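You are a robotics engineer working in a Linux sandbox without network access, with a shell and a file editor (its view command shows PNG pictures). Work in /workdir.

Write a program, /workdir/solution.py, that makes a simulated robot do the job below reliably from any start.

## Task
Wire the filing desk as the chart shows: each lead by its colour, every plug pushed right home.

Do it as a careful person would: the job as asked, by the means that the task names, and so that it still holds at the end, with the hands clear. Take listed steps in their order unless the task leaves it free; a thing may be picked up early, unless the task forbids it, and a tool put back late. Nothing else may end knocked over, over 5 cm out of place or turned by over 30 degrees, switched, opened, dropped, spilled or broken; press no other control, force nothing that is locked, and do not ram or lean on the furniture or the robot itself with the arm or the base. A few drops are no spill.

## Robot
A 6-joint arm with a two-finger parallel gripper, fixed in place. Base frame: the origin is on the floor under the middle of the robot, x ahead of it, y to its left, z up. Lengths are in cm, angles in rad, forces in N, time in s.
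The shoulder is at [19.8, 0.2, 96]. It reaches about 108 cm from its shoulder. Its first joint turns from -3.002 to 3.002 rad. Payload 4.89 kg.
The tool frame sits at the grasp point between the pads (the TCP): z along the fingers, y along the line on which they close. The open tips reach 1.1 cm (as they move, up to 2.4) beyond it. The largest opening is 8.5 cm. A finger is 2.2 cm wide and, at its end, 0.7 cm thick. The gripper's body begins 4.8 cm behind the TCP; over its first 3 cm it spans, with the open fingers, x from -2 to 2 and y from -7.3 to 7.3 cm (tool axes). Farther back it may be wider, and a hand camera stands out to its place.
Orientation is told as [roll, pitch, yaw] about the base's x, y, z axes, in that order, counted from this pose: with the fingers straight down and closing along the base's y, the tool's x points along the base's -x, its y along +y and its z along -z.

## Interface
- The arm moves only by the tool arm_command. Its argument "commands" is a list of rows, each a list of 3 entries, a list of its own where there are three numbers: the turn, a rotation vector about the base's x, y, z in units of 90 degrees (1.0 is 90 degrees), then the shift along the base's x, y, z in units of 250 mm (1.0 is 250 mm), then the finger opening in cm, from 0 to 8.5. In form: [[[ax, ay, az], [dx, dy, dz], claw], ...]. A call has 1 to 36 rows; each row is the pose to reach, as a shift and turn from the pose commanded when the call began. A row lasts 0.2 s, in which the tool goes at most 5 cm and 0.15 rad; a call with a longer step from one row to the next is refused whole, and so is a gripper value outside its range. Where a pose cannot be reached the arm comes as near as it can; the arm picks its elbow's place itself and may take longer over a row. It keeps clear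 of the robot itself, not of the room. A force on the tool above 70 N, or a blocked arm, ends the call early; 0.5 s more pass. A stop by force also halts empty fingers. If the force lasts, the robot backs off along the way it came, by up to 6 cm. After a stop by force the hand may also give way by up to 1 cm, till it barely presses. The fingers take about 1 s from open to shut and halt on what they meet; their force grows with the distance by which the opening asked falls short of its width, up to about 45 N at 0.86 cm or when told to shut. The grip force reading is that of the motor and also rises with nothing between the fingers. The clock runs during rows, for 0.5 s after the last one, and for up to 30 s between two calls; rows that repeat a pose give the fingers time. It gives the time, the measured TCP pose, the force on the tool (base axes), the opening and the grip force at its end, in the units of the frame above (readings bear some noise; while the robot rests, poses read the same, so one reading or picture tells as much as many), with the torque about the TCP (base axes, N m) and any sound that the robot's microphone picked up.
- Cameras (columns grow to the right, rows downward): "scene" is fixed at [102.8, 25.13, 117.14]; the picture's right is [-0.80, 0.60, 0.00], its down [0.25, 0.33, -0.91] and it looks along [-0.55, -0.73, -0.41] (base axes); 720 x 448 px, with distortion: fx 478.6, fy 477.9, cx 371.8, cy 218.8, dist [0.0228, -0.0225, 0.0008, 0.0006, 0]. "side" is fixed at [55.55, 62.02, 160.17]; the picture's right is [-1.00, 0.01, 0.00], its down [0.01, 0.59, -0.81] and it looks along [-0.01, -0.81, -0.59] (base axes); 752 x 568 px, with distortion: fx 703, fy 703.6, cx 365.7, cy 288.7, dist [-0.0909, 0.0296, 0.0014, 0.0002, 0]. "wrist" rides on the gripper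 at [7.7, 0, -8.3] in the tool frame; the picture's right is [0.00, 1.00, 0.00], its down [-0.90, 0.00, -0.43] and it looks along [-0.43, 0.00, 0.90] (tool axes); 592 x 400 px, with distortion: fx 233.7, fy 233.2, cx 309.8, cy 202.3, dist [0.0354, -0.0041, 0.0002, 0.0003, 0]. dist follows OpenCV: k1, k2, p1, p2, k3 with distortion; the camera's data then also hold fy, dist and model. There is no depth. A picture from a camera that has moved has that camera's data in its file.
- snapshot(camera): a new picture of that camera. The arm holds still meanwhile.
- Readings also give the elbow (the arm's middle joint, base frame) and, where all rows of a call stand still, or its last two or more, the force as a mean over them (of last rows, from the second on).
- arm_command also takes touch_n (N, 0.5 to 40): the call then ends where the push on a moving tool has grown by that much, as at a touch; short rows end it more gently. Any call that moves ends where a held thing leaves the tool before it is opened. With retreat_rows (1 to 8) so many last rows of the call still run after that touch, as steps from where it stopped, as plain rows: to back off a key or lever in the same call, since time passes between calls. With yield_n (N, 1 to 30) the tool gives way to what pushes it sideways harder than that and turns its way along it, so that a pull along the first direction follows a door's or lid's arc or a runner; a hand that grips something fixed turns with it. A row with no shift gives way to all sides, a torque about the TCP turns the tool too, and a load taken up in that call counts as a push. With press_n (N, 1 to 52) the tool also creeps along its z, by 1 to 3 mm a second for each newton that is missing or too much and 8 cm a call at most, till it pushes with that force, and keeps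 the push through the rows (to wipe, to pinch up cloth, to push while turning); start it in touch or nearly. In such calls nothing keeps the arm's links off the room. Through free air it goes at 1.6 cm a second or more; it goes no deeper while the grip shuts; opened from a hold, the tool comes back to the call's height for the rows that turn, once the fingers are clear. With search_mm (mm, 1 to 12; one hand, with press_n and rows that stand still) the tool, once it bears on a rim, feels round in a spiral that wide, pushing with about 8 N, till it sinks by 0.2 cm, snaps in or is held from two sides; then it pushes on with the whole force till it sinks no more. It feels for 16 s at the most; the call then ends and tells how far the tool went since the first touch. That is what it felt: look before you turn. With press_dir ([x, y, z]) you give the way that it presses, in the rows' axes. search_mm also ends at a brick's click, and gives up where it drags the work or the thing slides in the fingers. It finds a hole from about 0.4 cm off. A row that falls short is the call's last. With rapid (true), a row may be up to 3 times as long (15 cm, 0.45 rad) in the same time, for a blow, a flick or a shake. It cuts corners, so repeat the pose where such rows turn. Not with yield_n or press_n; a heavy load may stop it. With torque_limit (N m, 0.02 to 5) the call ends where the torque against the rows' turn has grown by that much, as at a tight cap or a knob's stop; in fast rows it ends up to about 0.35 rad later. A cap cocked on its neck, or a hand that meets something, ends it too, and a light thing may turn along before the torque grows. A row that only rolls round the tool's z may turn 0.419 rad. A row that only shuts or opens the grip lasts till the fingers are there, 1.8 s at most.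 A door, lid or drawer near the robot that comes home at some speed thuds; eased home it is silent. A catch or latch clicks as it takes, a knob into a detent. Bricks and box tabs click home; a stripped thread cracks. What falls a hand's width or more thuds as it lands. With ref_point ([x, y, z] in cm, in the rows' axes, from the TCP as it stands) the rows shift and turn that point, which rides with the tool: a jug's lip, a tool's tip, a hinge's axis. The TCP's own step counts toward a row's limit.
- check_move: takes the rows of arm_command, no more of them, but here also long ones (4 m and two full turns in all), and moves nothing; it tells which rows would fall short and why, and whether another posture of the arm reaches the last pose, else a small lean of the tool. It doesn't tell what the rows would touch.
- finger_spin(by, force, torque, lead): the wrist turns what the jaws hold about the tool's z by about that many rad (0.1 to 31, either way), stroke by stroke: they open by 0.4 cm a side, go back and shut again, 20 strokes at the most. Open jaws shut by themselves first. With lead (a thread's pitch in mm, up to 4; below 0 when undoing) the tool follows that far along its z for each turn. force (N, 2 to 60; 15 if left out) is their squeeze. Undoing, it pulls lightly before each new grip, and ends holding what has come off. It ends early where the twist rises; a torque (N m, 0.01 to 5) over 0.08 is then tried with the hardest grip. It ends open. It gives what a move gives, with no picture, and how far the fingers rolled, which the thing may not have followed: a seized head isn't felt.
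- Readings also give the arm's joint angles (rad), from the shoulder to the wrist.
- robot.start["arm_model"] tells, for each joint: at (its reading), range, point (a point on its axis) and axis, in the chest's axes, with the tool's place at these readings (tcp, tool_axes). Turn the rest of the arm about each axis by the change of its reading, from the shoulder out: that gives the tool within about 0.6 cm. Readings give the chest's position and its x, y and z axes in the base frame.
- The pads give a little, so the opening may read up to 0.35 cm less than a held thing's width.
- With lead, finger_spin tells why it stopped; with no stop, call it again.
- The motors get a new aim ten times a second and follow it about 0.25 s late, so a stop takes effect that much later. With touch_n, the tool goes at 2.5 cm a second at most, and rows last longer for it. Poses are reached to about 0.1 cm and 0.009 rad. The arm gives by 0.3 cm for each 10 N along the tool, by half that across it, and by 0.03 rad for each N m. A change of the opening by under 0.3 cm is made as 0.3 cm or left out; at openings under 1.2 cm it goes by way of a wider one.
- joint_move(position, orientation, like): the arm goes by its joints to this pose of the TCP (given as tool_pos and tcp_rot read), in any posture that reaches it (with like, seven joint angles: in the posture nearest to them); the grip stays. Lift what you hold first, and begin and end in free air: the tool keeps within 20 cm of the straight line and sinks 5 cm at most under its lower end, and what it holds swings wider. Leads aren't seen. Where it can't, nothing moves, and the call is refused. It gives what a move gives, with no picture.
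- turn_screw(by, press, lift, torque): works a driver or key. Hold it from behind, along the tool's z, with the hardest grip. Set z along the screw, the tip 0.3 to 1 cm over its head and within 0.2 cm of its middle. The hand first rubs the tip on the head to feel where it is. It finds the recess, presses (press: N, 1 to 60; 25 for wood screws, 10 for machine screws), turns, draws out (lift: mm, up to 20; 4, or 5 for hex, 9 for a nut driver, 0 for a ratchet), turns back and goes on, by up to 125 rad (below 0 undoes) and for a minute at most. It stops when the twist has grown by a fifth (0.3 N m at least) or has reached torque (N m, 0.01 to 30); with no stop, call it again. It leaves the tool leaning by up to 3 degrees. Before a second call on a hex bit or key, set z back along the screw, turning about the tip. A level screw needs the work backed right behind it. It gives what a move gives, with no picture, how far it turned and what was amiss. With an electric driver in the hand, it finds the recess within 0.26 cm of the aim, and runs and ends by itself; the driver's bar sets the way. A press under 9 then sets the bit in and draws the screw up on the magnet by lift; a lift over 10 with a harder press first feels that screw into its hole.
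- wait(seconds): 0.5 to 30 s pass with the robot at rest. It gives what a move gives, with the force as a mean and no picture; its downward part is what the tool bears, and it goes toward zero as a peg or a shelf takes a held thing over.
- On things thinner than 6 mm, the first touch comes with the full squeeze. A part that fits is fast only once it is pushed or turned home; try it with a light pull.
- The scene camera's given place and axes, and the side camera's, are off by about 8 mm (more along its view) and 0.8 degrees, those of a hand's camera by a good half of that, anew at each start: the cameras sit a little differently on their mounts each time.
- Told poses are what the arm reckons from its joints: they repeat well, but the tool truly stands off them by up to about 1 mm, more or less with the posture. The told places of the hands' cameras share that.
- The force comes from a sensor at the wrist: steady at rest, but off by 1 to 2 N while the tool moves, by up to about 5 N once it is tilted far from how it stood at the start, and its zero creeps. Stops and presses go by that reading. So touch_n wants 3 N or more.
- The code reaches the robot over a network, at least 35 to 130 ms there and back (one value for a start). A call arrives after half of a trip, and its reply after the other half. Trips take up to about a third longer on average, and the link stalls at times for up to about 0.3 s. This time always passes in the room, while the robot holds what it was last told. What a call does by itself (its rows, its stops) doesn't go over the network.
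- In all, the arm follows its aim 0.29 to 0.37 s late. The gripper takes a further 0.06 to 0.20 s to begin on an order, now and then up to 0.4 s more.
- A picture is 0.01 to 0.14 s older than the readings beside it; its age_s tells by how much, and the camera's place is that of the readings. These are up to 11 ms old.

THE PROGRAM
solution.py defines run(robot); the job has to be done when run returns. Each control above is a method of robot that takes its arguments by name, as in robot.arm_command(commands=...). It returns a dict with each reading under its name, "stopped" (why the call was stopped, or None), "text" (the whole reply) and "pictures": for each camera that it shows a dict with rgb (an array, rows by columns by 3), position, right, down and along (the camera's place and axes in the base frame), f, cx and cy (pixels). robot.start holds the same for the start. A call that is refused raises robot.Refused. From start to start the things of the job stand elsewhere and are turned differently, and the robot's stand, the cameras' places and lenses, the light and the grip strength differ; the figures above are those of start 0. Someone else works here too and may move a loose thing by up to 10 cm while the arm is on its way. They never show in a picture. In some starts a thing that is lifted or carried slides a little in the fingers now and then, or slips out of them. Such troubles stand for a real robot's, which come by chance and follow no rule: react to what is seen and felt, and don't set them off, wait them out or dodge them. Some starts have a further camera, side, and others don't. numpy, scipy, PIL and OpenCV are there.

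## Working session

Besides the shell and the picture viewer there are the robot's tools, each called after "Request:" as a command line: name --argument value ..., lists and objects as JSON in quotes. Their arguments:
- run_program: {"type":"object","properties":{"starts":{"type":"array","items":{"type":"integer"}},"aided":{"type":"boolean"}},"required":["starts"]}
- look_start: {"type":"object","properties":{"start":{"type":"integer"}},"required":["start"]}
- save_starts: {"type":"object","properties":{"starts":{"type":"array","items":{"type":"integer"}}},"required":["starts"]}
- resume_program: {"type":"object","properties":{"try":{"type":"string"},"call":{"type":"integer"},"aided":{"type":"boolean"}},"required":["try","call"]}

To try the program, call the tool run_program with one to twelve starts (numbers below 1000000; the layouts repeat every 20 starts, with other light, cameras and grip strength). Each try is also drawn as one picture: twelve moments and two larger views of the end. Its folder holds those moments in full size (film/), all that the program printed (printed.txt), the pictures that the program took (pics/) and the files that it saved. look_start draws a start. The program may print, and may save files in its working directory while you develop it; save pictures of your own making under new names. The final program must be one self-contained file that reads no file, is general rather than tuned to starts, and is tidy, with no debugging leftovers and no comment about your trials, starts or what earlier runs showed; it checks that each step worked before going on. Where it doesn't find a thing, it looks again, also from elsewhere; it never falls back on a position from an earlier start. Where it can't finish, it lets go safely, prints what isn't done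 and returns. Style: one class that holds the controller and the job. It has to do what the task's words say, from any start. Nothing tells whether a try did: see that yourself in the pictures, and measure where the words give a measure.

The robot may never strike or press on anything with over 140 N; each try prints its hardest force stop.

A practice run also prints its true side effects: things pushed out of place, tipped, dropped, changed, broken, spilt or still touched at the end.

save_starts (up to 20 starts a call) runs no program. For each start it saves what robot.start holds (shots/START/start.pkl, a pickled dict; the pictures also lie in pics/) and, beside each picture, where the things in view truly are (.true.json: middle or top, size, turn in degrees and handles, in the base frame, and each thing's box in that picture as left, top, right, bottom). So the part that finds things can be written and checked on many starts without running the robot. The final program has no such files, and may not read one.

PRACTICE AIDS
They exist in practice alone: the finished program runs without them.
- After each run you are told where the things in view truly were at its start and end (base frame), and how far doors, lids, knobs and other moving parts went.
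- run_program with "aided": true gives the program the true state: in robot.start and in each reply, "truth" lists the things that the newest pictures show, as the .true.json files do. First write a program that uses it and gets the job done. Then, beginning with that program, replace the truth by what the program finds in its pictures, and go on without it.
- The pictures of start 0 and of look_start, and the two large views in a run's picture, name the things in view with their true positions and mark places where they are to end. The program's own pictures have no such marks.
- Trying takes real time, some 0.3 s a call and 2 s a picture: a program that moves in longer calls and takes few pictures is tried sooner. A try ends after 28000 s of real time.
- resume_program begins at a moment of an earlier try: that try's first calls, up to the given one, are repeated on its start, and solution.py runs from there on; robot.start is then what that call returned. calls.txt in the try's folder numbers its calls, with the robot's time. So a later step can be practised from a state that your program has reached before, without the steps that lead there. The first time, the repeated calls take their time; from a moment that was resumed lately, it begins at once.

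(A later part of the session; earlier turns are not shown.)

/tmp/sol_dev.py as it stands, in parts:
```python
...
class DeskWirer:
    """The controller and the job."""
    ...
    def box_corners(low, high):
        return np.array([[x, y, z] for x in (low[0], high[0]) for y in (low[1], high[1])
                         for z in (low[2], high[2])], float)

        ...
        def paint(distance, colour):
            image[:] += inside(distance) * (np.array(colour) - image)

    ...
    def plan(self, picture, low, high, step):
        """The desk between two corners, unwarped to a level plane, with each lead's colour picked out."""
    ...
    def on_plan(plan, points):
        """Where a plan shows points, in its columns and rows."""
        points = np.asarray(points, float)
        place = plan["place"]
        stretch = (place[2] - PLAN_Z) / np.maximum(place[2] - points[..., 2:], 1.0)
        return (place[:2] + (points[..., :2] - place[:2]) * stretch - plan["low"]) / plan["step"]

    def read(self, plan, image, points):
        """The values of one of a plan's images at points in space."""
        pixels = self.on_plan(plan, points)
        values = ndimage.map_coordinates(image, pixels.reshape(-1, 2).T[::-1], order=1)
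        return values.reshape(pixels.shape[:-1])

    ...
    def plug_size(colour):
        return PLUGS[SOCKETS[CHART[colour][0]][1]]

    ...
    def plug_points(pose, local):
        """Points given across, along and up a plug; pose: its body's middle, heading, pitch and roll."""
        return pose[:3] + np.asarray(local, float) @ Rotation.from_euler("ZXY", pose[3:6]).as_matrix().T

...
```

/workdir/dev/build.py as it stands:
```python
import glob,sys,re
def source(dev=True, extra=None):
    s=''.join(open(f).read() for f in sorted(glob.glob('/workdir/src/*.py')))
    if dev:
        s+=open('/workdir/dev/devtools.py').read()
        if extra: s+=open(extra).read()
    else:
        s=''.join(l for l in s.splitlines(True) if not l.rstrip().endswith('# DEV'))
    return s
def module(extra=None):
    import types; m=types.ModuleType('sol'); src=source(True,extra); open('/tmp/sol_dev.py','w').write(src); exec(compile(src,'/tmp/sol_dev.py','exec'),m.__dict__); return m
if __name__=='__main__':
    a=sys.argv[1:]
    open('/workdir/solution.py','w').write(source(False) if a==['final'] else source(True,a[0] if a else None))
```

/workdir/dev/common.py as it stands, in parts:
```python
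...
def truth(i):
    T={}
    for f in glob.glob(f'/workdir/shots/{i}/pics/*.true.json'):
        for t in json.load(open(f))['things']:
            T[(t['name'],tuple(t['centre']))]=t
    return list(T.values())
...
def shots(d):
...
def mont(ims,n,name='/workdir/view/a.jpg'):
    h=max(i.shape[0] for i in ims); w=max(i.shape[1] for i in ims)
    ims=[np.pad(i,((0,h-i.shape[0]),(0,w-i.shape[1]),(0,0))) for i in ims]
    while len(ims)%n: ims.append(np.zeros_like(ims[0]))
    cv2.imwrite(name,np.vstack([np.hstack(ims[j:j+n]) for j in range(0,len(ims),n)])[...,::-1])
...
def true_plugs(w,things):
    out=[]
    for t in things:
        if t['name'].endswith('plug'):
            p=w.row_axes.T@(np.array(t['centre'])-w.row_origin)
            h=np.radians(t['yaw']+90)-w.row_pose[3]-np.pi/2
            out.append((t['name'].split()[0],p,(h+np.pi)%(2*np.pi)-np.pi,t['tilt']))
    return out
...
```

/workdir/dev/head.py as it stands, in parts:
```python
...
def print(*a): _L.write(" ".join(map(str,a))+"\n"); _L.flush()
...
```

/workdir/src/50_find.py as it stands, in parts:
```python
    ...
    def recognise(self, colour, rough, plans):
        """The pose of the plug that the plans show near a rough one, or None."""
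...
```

```bash
cd /workdir && awk '$1>203 && $1<285' runs/014_start1/log.txt | grep -v survey | cut -c1-210 | head -32; grep -c "N" runs/014_start1/log.txt; grep -E "pop|thud" runs/014_start*/log.txt | cut -c1-200
```

```text
 203.5 c151    mv 4 [37.13  1.5  13.5 ] err [ 0.01 -0.04  0.  ] [-0.002 -0.     0.004] F [ 0.4 -0.8 -0.1] w 2.4 0.1   
 203.5 c152 close black 0.59 [36.94 -6.66  0.54  0.51  0.05  0.04] [np.float64(0.61), np.float64(0.97), np.float64(0.63), np.float64(0.52)]
 205.8 c153    mv 6 [37.82 -8.22  8.  ] err [0.05 0.01 0.01] [-0.001 -0.     0.001] F [ 0.1 -0.1 -0.3] w 2.4 0.0   
 208.7 c154    mv 11 [37.82 -8.22  2.97] err [ 0.07 -0.   -0.05] [-0.003 -0.001  0.001] F [-0.1 -0.4 -0.5] w 2.4 0.0   {'touch_n': 5}
 210.0 c155    mv 1 [37.82 -8.22  2.97] err [ 0.07 -0.   -0.04] [-0.003 -0.001  0.001] F [ 0.3 -0.2 -0.1] w 1.21 33.6   
 210.0 c155 gripped black 1.21 [3.01 1.5  0.45 0.6  0.6 ] [ 0.3 -0.2 -0.1]
 211.8 c156    mv 5 [38.62 -9.52  7.83] err [ 0.03 -0.06 -0.05] [-0.003 -0.001  0.001] F [ 1.1 -0.4 -2.2] w 1.21 34.0   
 215.5 c157    mv 14 [53.9  -4.92  7.83] err [-10.42  -3.45  -1.13] [0.019 0.071 0.041] F [-20.3   9.7  -4.5] w 0.24 34.0  stopped in row 11: the force on the tool passed its limit at 88 N (the readings are fro
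 218.2 c158    mv 1 [43.48 -8.38  6.7 ] err [-0.54  0.28 -0.1 ] [ 0.005  0.009 -0.003] F [ 0.2 -0.6 -0.6] w 2.36 0.1   
 220.0 c159    mv 2 [43.48 -8.38 13.5 ] err [-0.74  0.13 -1.77] [-0.02  -0.015 -0.004] F [-30.9  20.3 -40.1] w 2.72 10.9   
 220.0 c159 PLUG black power unit A False
 221.1 c160    mv 4 [37.13 -9.3  21.  ] err [ 2.97  0.68 -8.12] [0.056 0.    0.008] F [-10.1  18.  -35.3] w 3.6 1.6  stopped in row 3: the force on the tool passed its limit at 101 N (the readings are from afte
 222.3 c162    mv 1 [40.1  -8.62 13.5 ] err [-0.21  0.15 -0.66] [-0.004  0.007 -0.003] F [-11.7  17.6 -37.6] w 2.48 3.3   
 223.6 c163    mv 3 [38.88 -3.83 13.5 ] err [ 0.16 -0.43 -0.14] [-0.01   0.01   0.009] F [ -2.7  -3.5 -22.8] w 2.36 0.5   
 225.7 c165    mv 5 [52.88 -3.83 13.5 ] err [-8.55 -0.78 -2.85] [-0.043  0.049  0.032] F [-19.7  -0.2 -16.8] w 3.25 8.3  stopped in row 4: the force on the tool passed its limit at 106 N (the readings are from 
 227.5 c167    mv 1 [44.33 -4.61 13.5 ] err [-0.8  -0.09 -1.26] [-0.009  0.002  0.009] F [-32.5   0.6 -38.5] w 2.75 12.4   
 228.8 c168    mv 3 [45.88  1.5  13.5 ] err [-2.42 -2.1  -2.56] [-0.085  0.023  0.073] F [-20.4 -11.7  -1.2] w 4.4 10.6  stopped in row 3: the force on the tool passed its limit at 81 N (the readings are from a
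 228.8 c169 close black 0.73 [45.78 -6.35  0.54 -0.36 -0.05 -0.01] [np.float64(0.99), np.float64(0.99), np.float64(0.99)]
 231.0 c170    mv 6 [45.46 -7.18  8.  ] err [-0.46  0.44 -0.11] [ 0.016  0.022 -0.005] F [-30.9   3.6 -10.1] w 2.84 15.0   
 232.8 c171    mv 11 [45.46 -7.18  2.72] err [-0.79  0.49  3.61] [0.02  0.031 0.003] F [-12.7   1.6  -2.6] w 2.6 6.1  stopped in row 6: the force on the tool changed by as much as was asked; the commanded pose 
 232.8 c171 descent stopped 3.61
 233.9 c172    mv 2 [44.67 -6.69 13.5 ] err [-1.14 -0.04 -1.88] [-0.033  0.009  0.015] F [-37.    7.4 -37.2] w 2.87 15.6   
 234.8 c173    mv 1 [44.67 -6.69 13.5 ] err [-1.13 -0.03 -1.89] [-0.033  0.009  0.015] F [-37.1   7.  -37.3] w 2.87 15.7   
 234.8 c173 PLUG black power unit A False
 235.9 c174    mv 4 [45.88 -9.3  21.  ] err [-3.12  1.81 -9.08] [ 0.046  0.014 -0.239] F [-18.6   6.6 -24.8] w 4.2 6.0  stopped in row 3: the force on the tool passed its limit at 98 N (the readings are from af
 237.0 c176    mv 1 [42.76 -7.49 13.5 ] err [-0.5   0.06 -0.99] [-0.003  0.012 -0.001] F [-26.8  11.4 -39.5] w 2.72 11.4   
 238.1 c177    mv 4 [38.  -9.3 21. ] err [ 2.02  1.08 -7.52] [ 0.009 -0.015 -0.15 ] F [-10.1  15.3 -37.4] w 3.55 1.4  stopped in row 3: the force on the tool passed its limit at 102 N (the readings are from aft
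 239.8 c179    mv 3 [38.76 -3.74 13.5 ] err [ 0.2  -0.26 -0.01] [-0.012  0.014  0.007] F [ -1.8  -3.5 -20.9] w 2.4 0.1   
 242.3 c181    mv 5 [52.76 -3.74 13.5 ] err [-8.41 -0.69 -3.01] [-0.044  0.051  0.033] F [-17.3  -1.2 -14.6] w 3.25 7.5  stopped in row 4: the force on the tool passed its limit at 106 N (the readings are from 
 244.0 c183    mv 1 [44.35 -4.44 13.5 ] err [-0.87 -0.12 -1.29] [-0.018  0.006  0.008] F [-30.8  -0.3 -37.1] w 2.72 11.6   
 245.3 c184    mv 3 [45.76  1.5  13.5 ] err [-2.32 -2.01 -2.55] [-0.083  0.016  0.069] F [-16.2 -13.2   0.2] w 4.32 10.6  stopped in row 3: the force on the tool passed its limit at 79 N (the readings are from 
 245.3 c185 close black 0.72 [45.79 -6.3   0.37 -0.36 -0.07  0.03] [np.float64(1.0), np.float64(0.96), np.float64(0.98)]
47
runs/014_start1/log.txt: 306.5 c244    mv 4 [38.  -9.3 21. ] err [-0.74  1.13 -6.34] [-0.034 -0.156 -0.075] F [ 9.8  0.1 -1.6] w 2.84 0.1 pop stopped in row 4: the force on the tool passed its limit a
```

View /workdir/runs/014_start1/film.png

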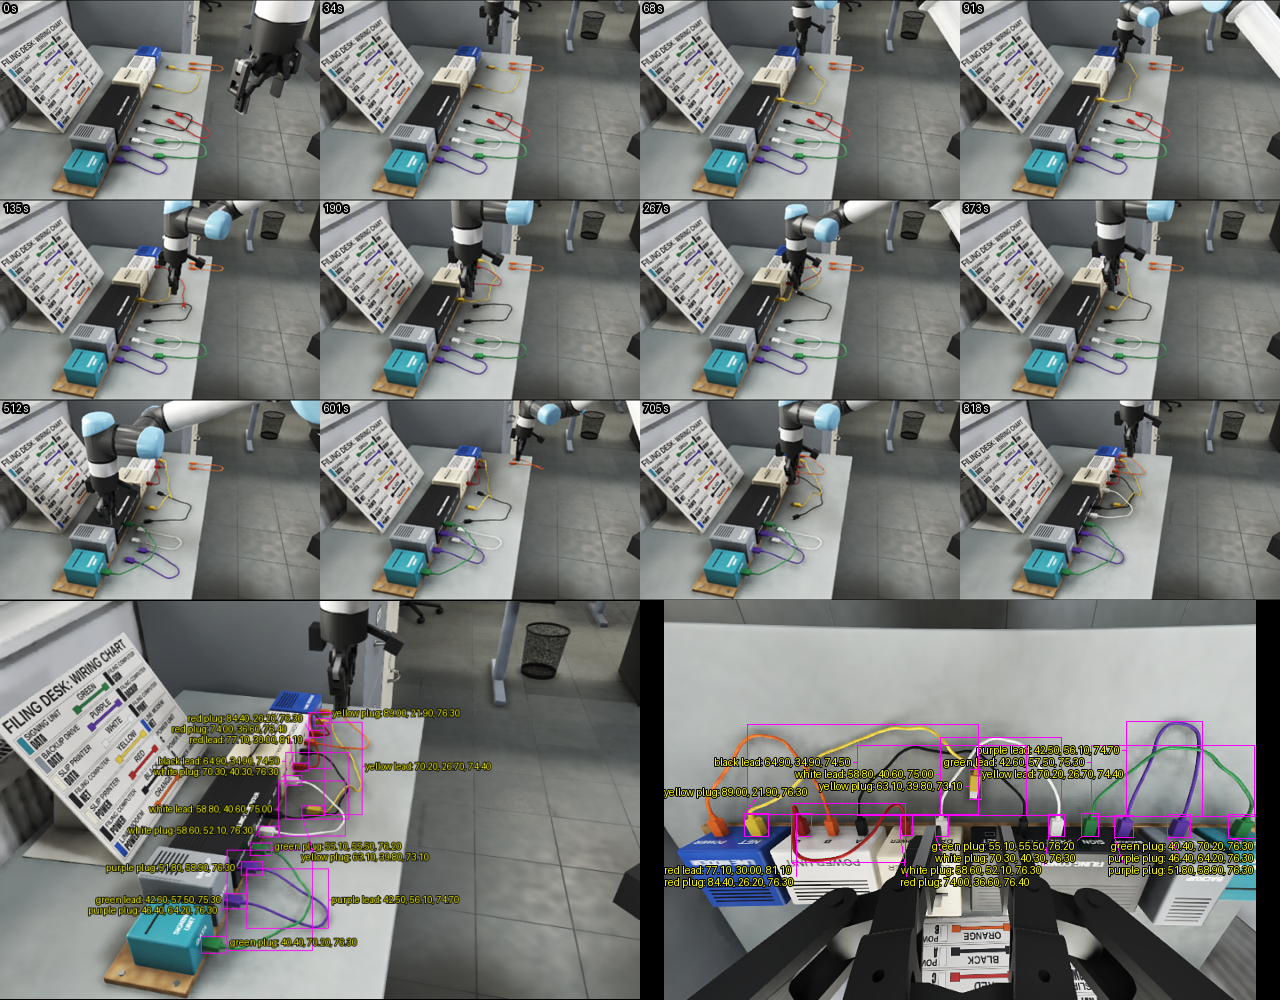

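```bash
cd /workdir && cat > dev/lg.py <<'E'
import sys,re
# compact story of a run: only plugs that did not go in at the first go are expanded
for d in sys.argv[1:]:
    print('==',d); buf=[]; good=[]
    for l in open(f'/workdir/runs/{d}/log.txt'):
        l=re.sub(r'np.float64\(([^)]*)\)',r'\1',l.rstrip()); l=re.sub(r' +',' ',l).replace('[ ','[')
        if ' mv ' in l:
            if 'passed its limit' in l or ' pop' in l or 'thud' in l or 'left the' in l: buf.append(l[:150]+'!')
            continue
        if 'survey' in l or 'rough' in l or 'calibration' in l or 'order' in l: continue
        buf.append(l[:130])
        if 'PLUG' in l:
            if 'True' in l and sum('close' in b for b in buf)==1 and sum('push' in b for b in buf)==1 and not any(b.endswith('!') or 'WARN' in b for b in buf): good.append(l.split()[3])
            else:
                if good: print('  ok:',' '.join(good)); good=[]
                print('\n'.join(buf))
            buf=[]
    if good: print('  ok:',' '.join(good))
    print('\n'.join(buf))
E
python3 dev/lg.py 014_start2 | cut -c1-110 | head -90
```

```text
== 014_start2
  ok: red red black
 142.3 c115 close black 0.69 [32.29 -3.31 0.29 0.69 -0.04 -0.23] [1.0, 0.99, 0.97]
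 147.9 c117 descent stopped 1.01
 150.3 c119 PLUG black filing computer POWER False
 161.1 c131 close black 0.7 [32.28 -3.32 0.3 0.69 -0.02 -0.21] [0.99, 0.96, 0.96]
 166.7 c133 descent stopped 1.0
 169.1 c135 PLUG black filing computer POWER False
 180.1 c147 close black 0.69 [32.32 -3.34 0.34 0.69 -0.04 -0.24] [0.98, 0.96, 0.95]
 185.5 c149 descent stopped 0.9
 187.8 c151 PLUG black filing computer POWER False
  ok: white
 266.5 c213 close green 0.74 [10.58 -3.45 0.66 0.13 0.02 -0.03] [1.0, 1.0, 0.99]
 273.9 c216 gripped green 0.0 [0.09 0.6 0.45 0.6 0.6 ] [-0.3 -0. 0.5]
 277.8 c219 PLUG green filing computer SIGN False
 288.2 c231 close green 0.74 [10.57 -3.44 0.66 0.13 0.02 -0.01] [0.95, 1.0, 1.0]
 294.7 c234 gripped green 0.0 [0.05 0.6 0.45 0.6 0.6 ] [-0.2 -0. -0.2]
 298.3 c237 PLUG green filing computer SIGN False
 306.2 c245 close green 0.76 [10.59 -3.43 0.64 0.13 0.01 -0.08] [0.97, 0.99, 1.0]
 312.7 c248 gripped green 0.0 [0.06 0.6 0.45 0.6 0.6 ] [-0.3 0.4 0.2]
 316.5 c251 PLUG green filing computer SIGN False
 323.4 c259 close green 0.74 [10.58 -3.43 0.64 0.12 0.02 -0.08] [0.96, 1.0, 1.0]
 329.7 c262 gripped green 0.0 [0.04 0.6 0.45 0.6 0.6 ] [0. 0.1 0.4]
 333.4 c265 PLUG green filing computer SIGN False
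 353.9 c283 close purple 0.8 [-1.93 -6.77 0.5 -0.56 -0.03 0.16] [0.97, 0.84, 0.86]
 360.8 c286 gripped purple 1.68 [0.54 -1.1 0.45 0.3 0.6 ] [-0.3 0.4 0.5]
 368.6 c290 lay down purple 16.1 -8.0 2.6
 380.0 c300 close purple 0.75 [15.93 -7.76 0.57 -0.16 0.04 -0.06] [0.99, 1.0, 1.0]
 386.6 c303 gripped purple 1.68 [0. 0.6 0.2 0.6 0.6] [-0.8 0.2 0.9]
 396.6 c309 push purple filing computer BACKUP 0 0 [-0.04 0.24 0. ] [1.6 -8.8 1.6] [-0.02 -0.04 0.02] [-0.1 -1
 400.5 c312 PLUG purple filing computer BACKUP True
  ok: purple yellow yellow orange orange
 592.7 c444 close black 0.65 [32.62 -3.4 0.22 0.76 -0.06 -0.22] [0.88, 0.99, 0.97]
 597.4 c446 descent stopped 3.55
 600.1 c448 PLUG black filing computer POWER False
 626.8 c466 close black 0.64 [32.61 -3.4 0.31 0.76 -0.03 -0.19] [0.93, 0.98, 0.97]
 631.3 c468 descent stopped 3.42
 634.1 c470 PLUG black filing computer POWER False
 646.1 c482 close black 0.63 [32.62 -3.39 0.29 0.76 -0.05 -0.21] [0.98, 0.91, 0.95]
 650.8 c484 descent stopped 3.44
 653.5 c486 PLUG black filing computer POWER False
 665.6 c498 close black 0.65 [32.63 -3.37 0.24 0.75 -0.04 -0.24] [0.97, 0.95, 0.95]
 670.4 c500 descent stopped 3.48
 674.1 c502 PLUG black filing computer POWER False
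 698.1 c524 close white 0.54 [23.14 -3.77 0.79 0.92 -0.02 -0.25] [0.75, 0.73, 0.96]
 703.0 c526 descent stopped 3.24
 705.8 c528 PLUG white slip printer DATA False
 729.0 c546 close white 0.53 [23.19 -3.79 0.76 0.91 -0.03 -0.33] [0.77, 0.64, 0.98]
 734.0 c548 descent stopped 3.18
 736.7 c550 PLUG white slip printer DATA False
 760.3 c568 close white 0.56 [23.17 -3.75 0.72 0.92 -0.03 -0.31] [0.78, 0.52, 0.69, 0.93]
 765.3 c570 descent stopped 3.18
 768.1 c572 PLUG white slip printer DATA False
 792.7 c590 close white 0.58 [23.18 -3.78 0.74 0.94 0.07 -0.28] [0.78, 0.51, 0.71, 0.94]
 798.8 c592 descent stopped 2.97
 801.6 c594 PLUG white slip printer DATA False
 832.9 c624 close green 0.71 [10.54 -3.42 0.61 0.14 0.01 -0.01] [0.94, 0.97, 1.0]
 839.6 c627 gripped green 0.21 [1.37 0.6 0.45 0.6 0.6 ] [-2.9 -0.5 1. ]
 843.2 c630 PLUG green filing computer SIGN False
 853.9 c642 close green 0.66 [10.57 -3.43 0.69 0.14 0.02 -0.01] [0.63, 0.99, 1.0]
 860.4 c645 gripped green 0.17 [1.79 0.6 0.45 0.6 0.6 ] [-3. 0.4 0.1]
 864.1 c648 PLUG green filing computer SIGN False
 874.6 c660 close green 0.64 [10.57 -3.43 0.69 0.13 0.02 0.01] [0.64, 0.98, 1.0]
 881.1 c663 gripped green 0.17 [1.72 0.6 0.45 0.6 0.3 ] [-2.5 0. 0. ]
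 885.4 c666 PLUG green filing computer SIGN False
 896.2 c678 close green 0.64 [10.58 -3.45 0.79 0.12 0.05 -0.31] [0.63, 1.0, 1.0]
 903.1 c681 gripped green 0.17 [1.67 0.6 0.45 0.6 0.6 ] [-2.7 0.4 -0.2]
 907.0 c684 PLUG green filing computer SIGN False
```

```bash
cd /workdir && cat > dev/cl.py <<'E'
# show the close looks of given calls: cl.py run call call ...
import sys; sys.path.insert(0,'dev')
import build; from common import *
M=build.module(); w=M.DeskWirer(); w.verbose=False; w.seated=set()
ims=[]
S=None
for a in sys.argv[1:]:
    if not a.isdigit(): S=shots('/workdir/runs/'+a); continue
    rs=[r for r in S if r['call']<=int(a) and r['tag'][0]=='close'][-3:]
    _,colour,rough=rs[0]['tag'][:3]; vw(w,rs[0])
    plans=[w.plan(r,rough[:2]-8,rough[:2]+8,0.08) for r in rs]
    pose=w.recognise(colour,rough,plans); print(a,colour,None if pose is None else pose.round(2))
    for k,pl in enumerate(plans):
        im=cv2.resize(np.clip(pl['rgb'],0,255).astype(np.uint8),None,fx=1.5,fy=1.5,interpolation=cv2.INTER_CUBIC)
        pm=cv2.resize(paint(pl),None,fx=1.5,fy=1.5)
        if pose is not None:
            W,H,L,_=w.plug_size(colour)
            c=w.on_plan(pl,w.plug_points(pose,w.box_corners((-W/2,-L/2,-H/2),(W/2,L/2,H/2))))
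            cv2.polylines(pm,[cv2.convexHull(((c+0.5)*1.5*8-4).astype(np.int32))],True,(255,0,255),1,cv2.LINE_AA,3)
        ims+=[im[::-1],pm[::-1]]
mont(ims,6)
E
python3 dev/cl.py 014_start2 115 213 283 524; sed -n '/c213 close/,/c219 PLUG/p' runs/014_start2/log.txt | cut -c1-160
```

```text
 266.5 c213 close green 0.74 [10.58 -3.45  0.66  0.13  0.02 -0.03] [np.float64(1.0), np.float64(1.0), np.float64(0.99)]
 269.4 c214    mv 4 [10.69 -4.33  8.  ] err [-0.68 -1.6   1.16] [0.002 0.003 0.003] F [-0.  -0.6  0.1] w 2.87 0.0   
 272.4 c215    mv 11 [10.69 -4.33  2.97] err [-0.68 -1.58  1.2 ] [0.002 0.003 0.003] F [-0.2  0.1  0.5] w 2.87 0.2   {'touch_n': 5}
 273.9 c216    mv 1 [10.69 -4.33  2.97] err [-0.68 -1.58  1.2 ] [0.002 0.003 0.003] F [-0.3 -0.   0.5] w 0.0 34.7   
 273.9 c216 gripped green 0.0 [0.09 0.6  0.45 0.6  0.6 ] [-0.3 -0.   0.5]
 275.5 c217    mv 1 [10.69 -4.33  2.97] err [-0.68 -1.58  1.2 ] [0.002 0.003 0.003] F [-0.3 -0.   0.5] w 2.87 0.1   
 276.8 c218    mv 3 [10.69 -4.33 13.5 ] err [-0.67 -1.6   1.16] [0.002 0.003 0.003] F [-0.1 -0.3 -0.4] w 2.87 0.1   
 277.8 c219    mv 1 [10.69 -4.33 13.5 ] err [-0.68 -1.6   1.16] [0.002 0.003 0.003] F [-0.3 -0.3 -0.6] w 2.87 0.1   
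 277.8 c219 PLUG green filing computer SIGN FalseTraceback (most recent call last):
  File "/workdir/dev/cl.py", line 9, in <module>
    rs=[r for r in S if r['call']<=int(a) and r['tag'][0]=='close'][-3:]
                                              ~~~~~~~~^^^
IndexError: string index out of range
```

View /workdir/view/a.jpg

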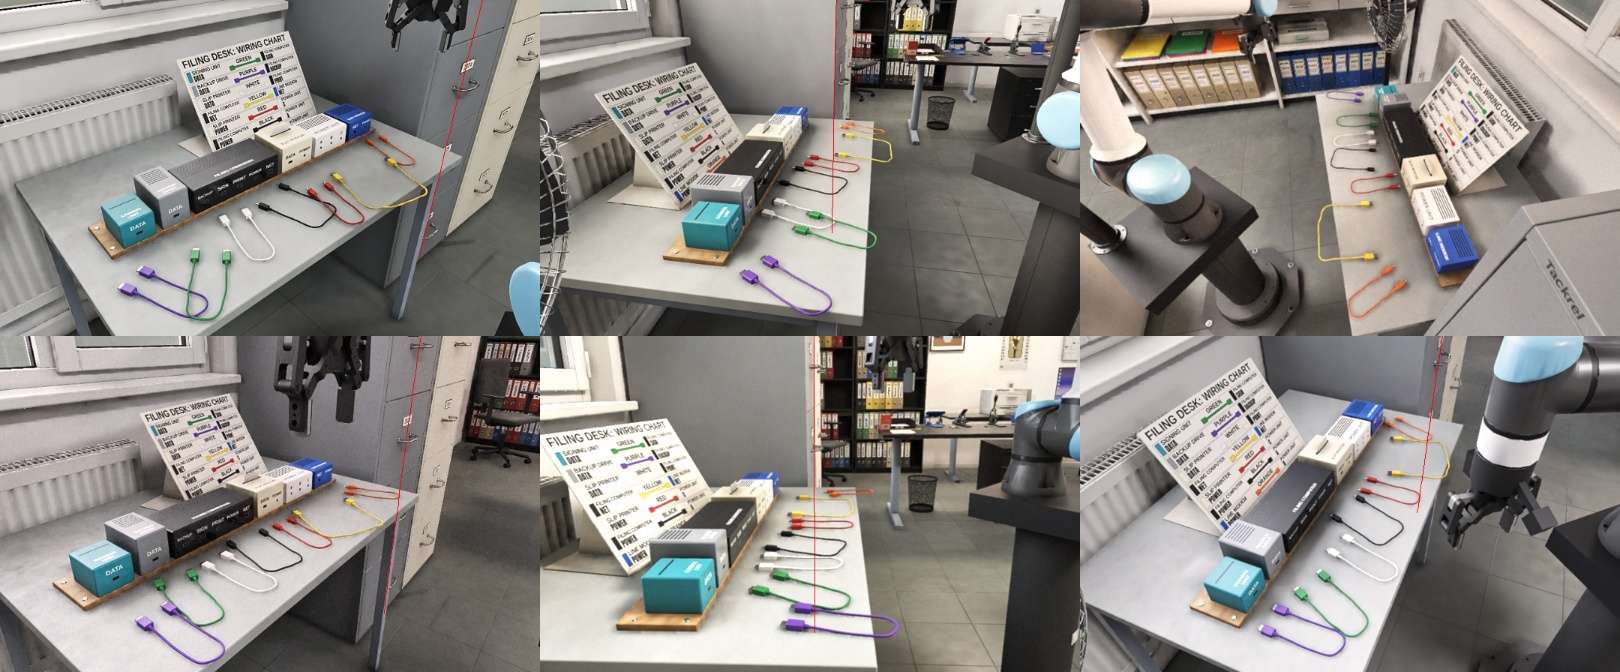

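```bash
cd /workdir && sed -i "s/r\['tag'\]\[0\]=='close'/r['tag'][:1]==('close',)/" dev/cl.py && python3 dev/cl.py 014_start2 115 213 283 524
cat > dev/t1.py <<'E'
import sys,re; sys.path.insert(0,'dev')
import build; from common import *
M=build.module(); w=M.DeskWirer()
for i in range(20):
    S=shots(SURVEY[i]); vw(w,S[-1]); base=(w.row_axes.T@(np.array([6,0,96])-w.row_origin))[:2]
    T=true_plugs(w,truth(i))
    print(i,[int(np.linalg.norm(base-q)) for q in ((0,-2),(73.7,-2))],int(max(np.linalg.norm(base-t[1][:2]) for t in T)),end=' | ')
E=[]
for d in (0,1,2,4):
    L=open(f'runs/014_start{d}/log.txt').read().split('\n')
    for k,l in enumerate(L):
        if ' push ' in l and 'snap' in l:
            e=[np.array(re.search(r'err \[([^\]]*)\]',L[j]).group(1).split(),float) for j in (k-3,k-2,k-1)]
            E.append([e[0][0],e[1][0],e[0][2],e[1][2]])
E=np.array(E); print(); print(E.mean(0),E.std(0),(E[:,1]-E[:,0]).std(),(E[:,3]-E[:,2]).std())
E
python3 dev/t1.py; grep -h " push " runs/014_start*/log.txt | grep -v snap | cut -c1-170 | head -20
```

```text
115 black [32.29 -3.31  0.29  0.69 -0.04 -0.23]
213 green [10.58 -3.45  0.66  0.13  0.02 -0.03]
283 purple [-1.93 -6.77  0.5  -0.56 -0.03  0.16]
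524 white [23.14 -3.77  0.79  0.92 -0.02 -0.25]
0 [79, 84] 80 | 1 [77, 87] 81 | 2 [93, 81] 94 | 3 [80, 67] 84 | 4 [80, 75] 74 | 5 [88, 85] 91 | 6 [88, 85] 87 | 7 [81, 82] 78 | 8 [79, 75] 75 | 9 [86, 78] 83 | 10 [86, 78] 87 | 11 [81, 82] 78 | 12 [84, 72] 78 | 13 [84, 65] 87 | 14 [86, 62] 82 | 15 [88, 76] 91 | 16 [85, 76] 80 | 17 [81, 82] 75 | 18 [79, 75] 78 | 19 [75, 79] 72 | 
[-0.015 -0.008 -0.008  0.014] [0.051 0.036 0.03  0.03 ] 0.042890171917900045 0.03754436498252245
 457.2 c329 push yellow filing computer NET 0 0 [-0.    0.32  0.06] [ 1.1 -1.8  0.7] [-0.06 -0.33 -0.01] [-0.6  4.  -2.5] 
 464.6 c334 push yellow filing computer NET 0 0.17 [-0.01  0.34 -0.13] [ 0.4 -1.6 -2.6] [-0.02 -0.37 -0.13] [-0.3 -2.4 -1.7] 
 471.1 c339 push yellow filing computer NET 0 -0.17 [0.05 0.21 0.18] [-0.4 -6.1  2.4] [ 0.01 -0.97  0.28] [-0.5 -0.2  2.9] 
 477.1 c344 push yellow filing computer NET 0.17 0 [ 0.05  0.07 -0.15] [  1.6 -12.3   3.3] [ 0.04 -1.23 -0.13] [-0.4 -0.8  0.4] 
 484.0 c349 push yellow filing computer NET -0.17 0 [0.11 0.36 0.03] [ 2.4 -4.   1.2] [ 0.1  -0.42  0.03] [ 1.5 -4.2  0.4] 
 569.5 c412 push orange power unit B 0 0 [-0.03  0.18  0.01] [  0.8 -10.    2.3] [-0.03 -0.19  0.01] [0.4 0.6 1.7] 
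 576.5 c417 push orange power unit B 0 0.17 [-0.03  0.09 -0.11] [ 0.6 -5.8  0.7] [-0.03 -0.23 -0.06] [-0.3  2.5 -0.9] 
 582.8 c422 push orange power unit B 0 -0.17 [-0.02  0.03  0.08] [  0.6 -11.8   4. ] [-0.04 -0.35  0.07] [-0.2 -0.1  0.3] 
 589.4 c427 push orange power unit B 0.17 0 [-0.2   0.16 -0.07] [-4.3 -9.1  2.3] [-0.21 -0.21 -0.02] [-2.6  1.5 -0.6] 
 596.2 c432 push orange power unit B -0.17 0 [ 0.15  0.13 -0.08] [-2.2 -7.7  0.8] [ 0.13 -0.31 -0.07] [ 0.4 -0.1  0. ] 
 627.0 c455 push orange power unit B 0 0 [0.01 0.18 0.1 ] [-1.1 -9.1  2.6] [ 0.   -0.28 -0.07] [-0.5 -0.4 -1.1] 
 633.0 c460 push orange power unit B 0 0.17 [ 0.05 -0.01  0.16] [ -0.3 -16.5   3.9] [ 0.06 -0.68  0.08] [ 0.4 -1.1 -0.1] 
 640.1 c465 push orange power unit B 0 -0.17 [-0.03  0.26  0.03] [-0.2 -5.7  2. ] [-0.03 -0.09 -0.18] [-0.   0.6 -1.6] 
 646.6 c470 push orange power unit B 0.17 0 [0.04 0.18 0.26] [ 0.4 -8.1  2.5] [ 0.04 -0.5   0.16] [0.1 0.6 0.1] 
 653.2 c475 push orange power unit B -0.17 0 [-0.01  0.3   0.02] [-0.4 -4.4  0.6] [ 0.01 -0.36 -0.11] [ 0.3 -0.6  0.5] 
 683.7 c498 push orange power unit B 0 0 [-0.06  0.18  0.13] [-0.8 -9.1  3.3] [-0.03 -0.41  0.11] [-0.4 -0.1 -0.3] 
 690.1 c503 push orange power unit B 0 0.17 [-0.03  0.2   0.03] [-1.2 -9.7  3.1] [-0.02 -0.43 -0.01] [ 0.4 -2.   0.5] 
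 695.9 c508 push orange power unit B 0 -0.17 [ 0.01 -0.02  0.08] [ -1.  -17.1   3.9] [ 0.01 -0.82  0.06] [ 0.2 -2.8  0.1] 
 701.5 c513 push orange power unit B 0.17 0 [ 0.04 -0.02  0.01] [ -1.  -16.6   4.5] [ 0.03 -0.83 -0.04] [ 0.1 -2.6  0.7] 
 707.7 c518 push orange power unit B -0.17 0 [0.11 0.21 0.14] [ 1.1 -9.4  4.1] [ 0.13 -0.38  0.12] [ 1.1 -2.4  2.1] 
```

View /workdir/view/a.jpg

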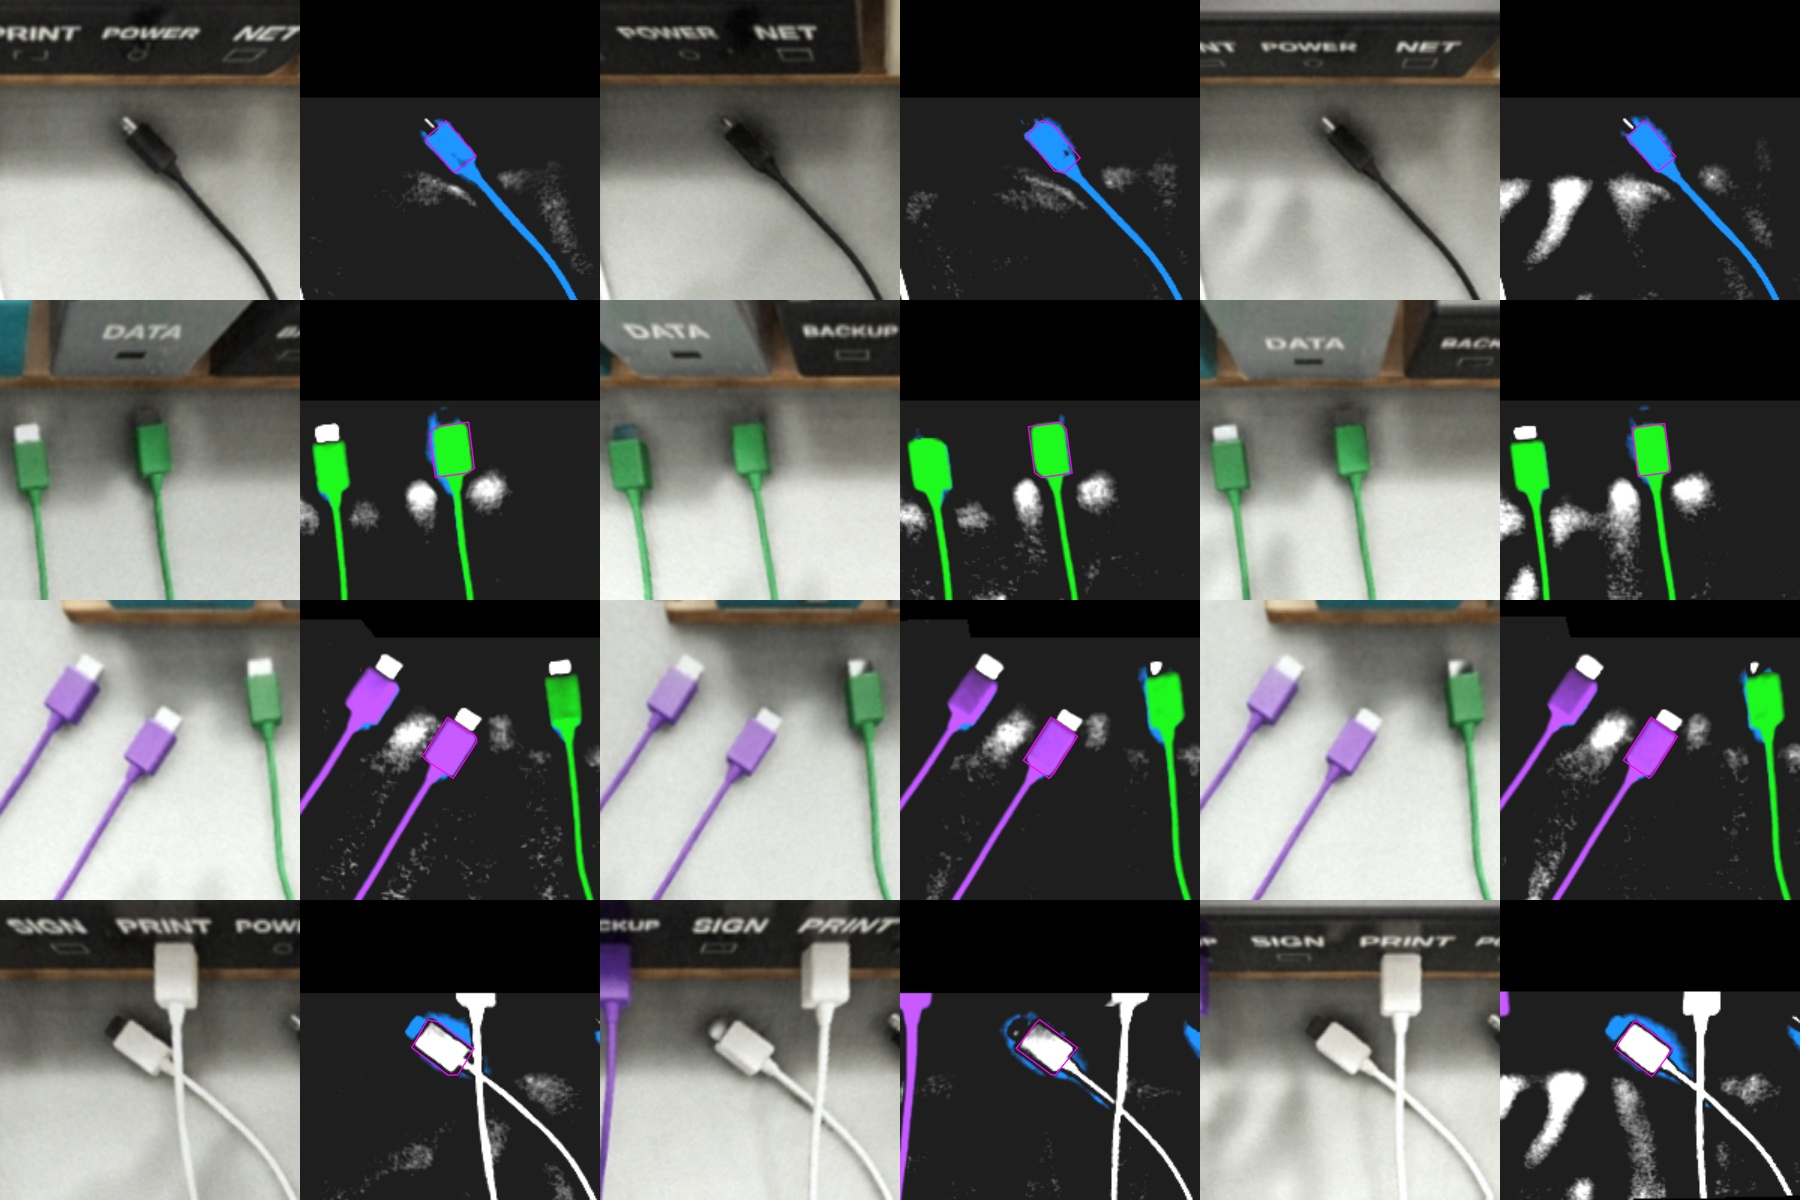

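```bash
cd /workdir && grep -B4 -A2 "c412 push" runs/014_start4/log.txt | cut -c1-330; echo; grep -h -B4 "c329 push" runs/014_start*/log.txt | cut -c1-330;  grep -l "c329 push" runs/014_start*/log.txt; grep -h " push " runs/014_start[04]/log.txt | grep snap | cut -c1-150; python3 dev/lg.py 014_start0 014_start4 | grep -v push | cut -c1-100 | awk '{k=$3" "$4; c[k]++; if (c[k]<=3) print}' | head -70
```

```text
 564.0 c408    mv 14 [58.1  -3.96  7.62] err [-0.13  0.04 -0.07] [0.011 0.002 0.008] F [0.3 1.  0.1] w 1.19 47.6   
 565.5 c409    mv 3 [58.1  -3.36  5.92] err [-0.08 -0.03 -0.07] [0.013 0.003 0.008] F [0.4 0.1 0.2] w 1.19 47.7   
 567.4 c411    mv 6 [58.1  -2.51  5.92] err [-0.02 -0.28  0.01] [0.004 0.002 0.006] F [  0.8 -10.    2.3] w 1.19 47.2   
 569.5 c412    mv 8 [58.1  -1.41  5.92] err [-0.02 -0.95  0.01] [ 0.005 -0.002  0.008] F [0.4 0.6 1.7] w 1.19 48.1  stopped in row 8: the force on the tool changed by as much as was asked; the commanded pose now lies on the row's line, as far along as the tool got {'touch_n': np.float64(16.0303277472673)}
 569.5 c412 push orange power unit B 0 0 [-0.03  0.18  0.01] [  0.8 -10.    2.3] [-0.03 -0.19  0.01] [0.4 0.6 1.7] 
 571.0 c413    mv 4 [58.1  -3.86  5.92] err [-0.08 -0.1  -0.06] [0.009 0.    0.005] F [-0.2  1.3  0.2] w 1.19 47.3   
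 572.1 c414    mv 2 [58.1  -3.36  6.09] err [-0.08 -0.09 -0.04] [0.009 0.    0.005] F [0.1 0.5 0.7] w 1.19 47.1   

 456.9 c325    mv 16 [42.3  -4.    7.64] err [-0.15  0.02 -0.05] [ 0.     0.002 -0.005] F [ 0.3 -0.1  0. ] w 1.68 44.6   
 458.2 c326    mv 3 [42.3  -3.4   5.94] err [-0.08  0.05 -0.04] [ 0.004  0.002 -0.004] F [ 0.1  0.6 -0.3] w 1.68 44.8   
 460.3 c328    mv 6 [42.3  -2.55  5.94] err [-0.05 -0.32  0.05] [-0.007  0.002 -0.006] F [  1.8 -11.2   1.9] w 1.68 45.1   
 463.0 c329    mv 8 [42.3  -1.45  5.94] err [ 0.01 -0.72  0.04] [-0.01   0.003 -0.003] F [ 0.4 -4.1  1. ] w 1.68 44.8 snap stopped in row 8: the force on the tool changed by as much as was asked; the commanded pose now lies on the row's line, as far along as the tool got {'touch_n': np.float64(14.757282427309814)}
 463.0 c329 push white slip printer DATA 0 0 [-0.05  0.11  0.04] [  1.8 -11.2   1.9] [0.   0.01 0.03] [ 0.4 -4.1  1. ] snap
--
 419.9 c325    mv 13 [ 8.5  -3.99  7.95] err [ 0.02 -0.    0.02] [-0.001 -0.002  0.001] F [-0.6  0.6 -0.3] w 1.68 42.5   
 421.2 c326    mv 3 [ 8.5  -3.39  6.25] err [0.   0.03 0.04] [-0.001 -0.002  0.003] F [-0.6 -0.5 -0.2] w 1.68 43.1   
 423.3 c328    mv 6 [ 8.5  -2.54  6.25] err [-0.   -0.16 -0.04] [-0.005 -0.     0.003] F [ 0.9 -8.7  1. ] w 1.68 42.8   
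 425.7 c329    mv 8 [ 8.5  -1.44  6.25] err [-0.03 -0.69  0.03] [-0.022 -0.004  0.001] F [  4.5 -23.6   3.8] w 1.68 42.9 snap  {'touch_n': np.float64(17.302337577169453)}
 425.7 c329 push purple backup drive DATA 0 0 [-0.01  0.28 -0.04] [ 0.9 -8.7  1. ] [-0.02  0.    0.01] [  4.5 -23.6   3.8] snap
--
 451.2 c325    mv 5 [35.3  -4.52  7.6 ] err [-0.07 -0.09  0.01] [-0.001 -0.     0.004] F [-0.2  0.6 -0.1] w 1.53 47.3   
 452.5 c326    mv 3 [35.3  -3.92  5.9 ] err [-0.04 -0.12  0.01] [-0.001 -0.     0.004] F [-0.2  0.8  0.2] w 1.53 48.0   
 454.5 c328    mv 6 [35.3  -3.07  5.9 ] err [ 0.   -0.12  0.06] [-0.001 -0.     0.002] F [ 1.1 -1.8  0.7] w 1.53 47.6   
 457.2 c329    mv 11 [35.3  -1.47  5.9 ] err [-0.06 -1.06  0.  ] [-0.01  -0.     0.002] F [-0.6  4.  -2.5] w 1.5 48.3  stopped in row 11: the force on the tool changed by as much as was asked; the commanded pose now lies on the row's line, as far along as the tool got {'touch_n': np.float64(24.232957602230556)}
 457.2 c329 push yellow filing computer NET 0 0 [-0.    0.32  0.06] [ 1.1 -1.8  0.7] [-0.06 -0.33 -0.01] [-0.6  4.  -2.5] 
runs/014_start0/log.txt
runs/014_start2/log.txt
runs/014_start4/log.txt
  60.2 c52 push red power unit C 0 0 [-0.    0.21  0.04] [ 1.3 -8.5  1.9] [ 0.02  0.   -0.  ] [ -1.3 -21.4   2.8] snap
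  89.6 c72 push red slip printer POWER 0 0 [0.   0.16 0.01] [ 2.8 -9.   2.5] [-0.01  0.03 -0.  ] [  1.1 -23.4   3.9] snap
 219.2 c163 push black filing computer POWER 0 0 [0.01 0.23 0.03] [ 1.9 -8.4  1.8] [ 0.01 -0.11 -0.  ] [ 0.6 -1.3 -0.8] snap
 463.0 c329 push white slip printer DATA 0 0 [-0.05  0.11  0.04] [  1.8 -11.2   1.9] [0.   0.01 0.03] [ 0.4 -4.1  1. ] snap
 724.8 c518 push green signing unit DATA 0 0 [-0.07  0.06  0.02] [ 2.3 -9.4  2.2] [-0.03  0.02  0.04] [  3.3 -22.8   3.5] snap
 780.0 c555 push green filing computer SIGN 0 0 [-0.04  0.13  0.01] [  2.4 -10.3   1. ] [ 0.   -0.05  0.01] [  1.8 -23.6   3.6] snap
 822.5 c583 push purple filing computer BACKUP 0 0 [-0.06  0.09  0.02] [ 0.8 -8.6  1. ] [-0.03 -0.04  0.03] [  2.5 -24.5   3.8] snap
 852.5 c603 push purple backup drive DATA 0 0 [-0.06  0.12  0.02] [ 2.3 -7.3  1.4] [-0.02  0.05  0.04] [  2.6 -19.4   2.5] snap
 896.5 c631 push yellow filing computer NET 0 0 [-0.03  0.2  -0.02] [ 2.7 -5.1  0. ] [-0.01 -0.07  0.01] [  1.  -24.6   3.8] snap
 928.2 c651 push yellow line modem NET 0 0 [-0.03  0.27 -0.  ] [ 1.3 -3.6 -0.3] [ 0.03 -0.01  0.04] [  0.1 -19.2   1.9] snap
 970.2 c679 push orange power unit B 0 0 [0.   0.12 0.01] [ 1.8 -6.6  0.4] [-0.01  0.02  0.02] [  2.5 -19.9   2.2] snap
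1002.8 c699 push orange line modem POWER 0 0 [-0.    0.18  0.02] [ 1.5 -5.   0.2] [0.03 0.02 0.01] [  0.  -22.1   1.9] snap
  78.2 c69 push red power unit C 0 0 [-0.03  0.3   0.04] [-1.6 -5.2  1.5] [-0.06  0.    0.01] [ -2.1 -22.5   4.4] snap
 106.6 c89 push red slip printer POWER 0 0 [-0.01  0.2  -0.02] [-1.3 -7.6  2. ] [-0.03  0.02  0.01] [ -0.6 -24.1   4.3] snap
 145.6 c117 push black power unit A 0 0 [-0.05  0.18 -0.05] [-1.5 -9.3  1.6] [-0.05  0.02 -0.02] [ -1.  -21.6   4.9] snap
 173.9 c137 push black filing computer POWER 0 0 [-0.01  0.22  0.  ] [-1.7 -5.2  1.1] [-0.01  0.04  0.03] [ -0.7 -20.2   5. ] snap
 212.5 c163 push white slip printer DATA 0 0 [-0.01  0.19  0.01] [ 0.1 -6.1  2.5] [-0.01  0.03  0.02] [ -0.7 -21.4   4.3] snap
 242.4 c183 push white filing computer PRINT 0 0 [ 0.01  0.24 -0.04] [ 0.8 -6.7  1.7] [-0.03  0.03 -0.02] [  0.2 -20.5   4.3] snap
 281.6 c209 push green signing unit DATA 0 0 [-0.    0.23  0.  ] [ 0.7 -7.1  0.4] [-0.05 -0.03 -0.  ] [  3.1 -22.6   4.3] snap
 334.8 c246 push green filing computer SIGN 0 0 [-0.04  0.21  0.06] [ 0.4 -6.7  1.7] [-0.02  0.03  0.05] [  0.5 -21.    4.3] snap
 373.2 c270 push purple filing computer BACKUP 0 0 [-0.05  0.2  -0.01] [ 0.  -6.9  1.5] [-0.01  0.07  0.02] [  0.7 -21.5   4.1] snap
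 403.5 c290 push purple backup drive DATA 0 0 [-0.01  0.09  0.01] [  0.7 -10.5   2. ] [-0.03 -0.04  0.04] [  2.3 -22.1   5.1] snap
 514.7 c372 push yellow filing computer NET 0 0 [-0.05  0.38  0.02] [ 2.3 -4.2  1.8] [-0.02 -0.02 -0.02] [  3.1 -24.    5. ] snap
 542.8 c392 push yellow line modem NET 0 0 [-0.05  0.39  0.01] [ 0.6 -4.2  1.3] [-0.03  0.09  0.04] [ -0.1 -22.8   5.9] snap
 747.5 c547 push orange line modem POWER 0 0 [-0.05  0.27 -0.02] [ 1.  -8.2  4. ] [-0.05  0.13 -0.  ] [ -0.1 -19.6   4.5] snap
== 014_start0
  ok: red red
 111.9 c91 close black 0.5 [35.83 -5.34 0.22 -0.24 -0.1 -0.01] [0.98, 0.77, 0.95]
 118.6 c94 gripped black 1.21 [0. 0.6 0.2 0.6 0.6] [1. -0.2 1. ]
 125.1 c98 lay down black 53.9 -8.0 2.6
 136.1 c108 close black 0.44 [54.76 -8.14 0.28 -0.29 -0.42 -0.11] [0.7, 0.94, 0.89]
 142.8 c111 gripped black 1.21 [0. 0.6 0.2 0.6 0.6] [-2.1 -0.5 2.2]
 148.3 c115 lay down black 53.9 -8.0 2.6
 159.5 c125 close black 0.41 [54.26 -8.13 0.22 -0.14 -0.36 0.07] [0.69, 0.94, 0.98]
 164.9 c127 descent stopped 0.09
 166.5 c128 gripped black 1.21 [0. 0.6 0.2 0.6 0.6] [0.4 -0.9 0.3]
 171.9 c132 lay down black 53.9 -8.0 2.6
 178.1 c136 PLUG black power unit A False
  ok: black
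 251.9 c186 descent stopped 0.2
 276.7 c203 descent stopped 0.37
 317.9 c229 PLUG black power unit A False
 411.9 c292 PLUG black power unit A False
  ok: white
 474.0 c340 close white 0.68 [21.98 -6.09 0.85 0.83 0.13 -0.19] [0.95, 0.96, 0.97]
 481.3 c343 gripped white 1.68 [0. 0.6 0.2 0.6 0.6] [0.5 0.5 -0.2]
 499.1 c357 close white 0.67 [25.6 -7.44 1. 0.29 0.01 0.15] [0.97, 0.91, 0.96]
 505.3 c360 gripped white 1.72 [0. 0.6 0.2 0.6 0.6] [0.5 0.2 0. ]
 522.0 c374 close white 0.68 [25.59 -7.58 1.12 0.24 0.05 0.22] [0.97, 0.97, 0.96]
 528.3 c377 gripped white 1.76 [0. 0.6 0.2 0.6 0.6] [0.6 0.3 0.1]
 539.4 c385 PLUG white filing computer PRINT False
 611.1 c438 PLUG white filing computer PRINT False
 681.4 c491 PLUG white filing computer PRINT False
 736.2 c529 close green 0.74 [26.85 -11.41 0.73 -1.51 -0.11 0.15] [0.93, 0.9, 0.93]
 744.6 c532 gripped green 1.72 [0.37 -1.1 0.45 0.6 0.6 ] [0.5 -0.9 -0.2]
 763.1 c546 close green 0.74 [20.49 -8.91 0.58 -0.47 0.06 0.04] [0.94, 0.91, 0.99]
 769.8 c549 gripped green 1.68 [0. 0.6 0.2 0.6 0.6] [0.7 -0.8 -0.1]
 783.5 c558 PLUG green filing computer SIGN True
  ok: purple purple yellow yellow orange orange
 38.8 c43 close red 0.75 [46.03 -7.37 0.6 -0.11 0.02 0.04] [1.0, 1.0, 1.0]
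 45.5 c46 gripped red 1.19 [0.27 -0.5 0.2 0.3 0.6 ] [0.4 0.8 0.2]
 62.1 c60 close red 0.77 [63.18 -7.78 0.66 -0.3 -0.07 -0. ] [1.0, 1.0, 1.0]
 68.6 c63 gripped red 1.19 [0.15 0.6 0.2 0.3 0.6 ] [-0. 0.4 0.2]
 81.6 c72 PLUG red power unit C True
  ok: red black black white white green
 292.5 c220 close green 0.81 [28.64 -7.89 1.32 -1.55 -0.3 0.13] [1.0, 1.0, 0.97]
 300.6 c223 gripped green 1.77 [0.3 -1.1 0.2 0.6 0.6] [-0.2 0.1 0.9]
 338.6 c249 PLUG green filing computer SIGN True
  ok: purple purple
 418.3 c303 close yellow 0.75 [52.82 -9.58 0.68 -0.31 -0.03 -0. ] [1.0, 1.0, 1.0]
 424.7 c306 gripped yellow 1.5 [0.8 -0.5 0.2 0.3 0.6] [0.3 1.5 2.2]
 441.4 c320 close yellow 0.78 [36.86 -5.5 0.65 -0. -0.08 0.02] [1.0, 1.0, 1.0]
 447.8 c323 gripped yellow 1.53 [0. 0.6 0.2 0.6 0.6] [-0.1 1. 0.4]
 498.7 c363 close yellow 0.77 [37.22 -5.93 0.68 -0. -0.1 0.03] [1.0, 1.0, 1.0]
 505.0 c366 gripped yellow 1.5 [0. 0.6 0.2 0.6 0.6] [0.1 1. 0.4]
 518.0 c375 PLUG yellow filing computer NET True
 552.4 c403 close orange 0.76 [73.29 -11.72 0.56 0.09 0.01 -0.02] [1.0, 1.0, 0.95]
 558.7 c406 gripped orange 1.19 [0.01 0.6 0.2 0.6 0.6 ] [-0. 0.8 0.7]
 611.4 c446 close orange 0.76 [55.16 -5.38 0.71 0.09 -0.07 0.02] [1.0, 1.0, 1.0]
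 617.8 c449 gripped orange 1.19 [0.09 1.5 0.2 0.6 0.6 ] [0.2 0.8 0.6]
 668.4 c489 close orange 0.65 [55.51 -5.89 0.66 -0. -0.05 -0.03] [1.0, 1.0, 1.0]
 674.8 c492 gripped orange 1.19 [0.06 0.9 0.2 0.6 0.6 ] [0.4 0.7 0.6]
 718.2 c526 PLUG orange power unit B False
 822.0 c603 PLUG orange power unit B False
 891.7 c656 PLUG orange power unit B False
```

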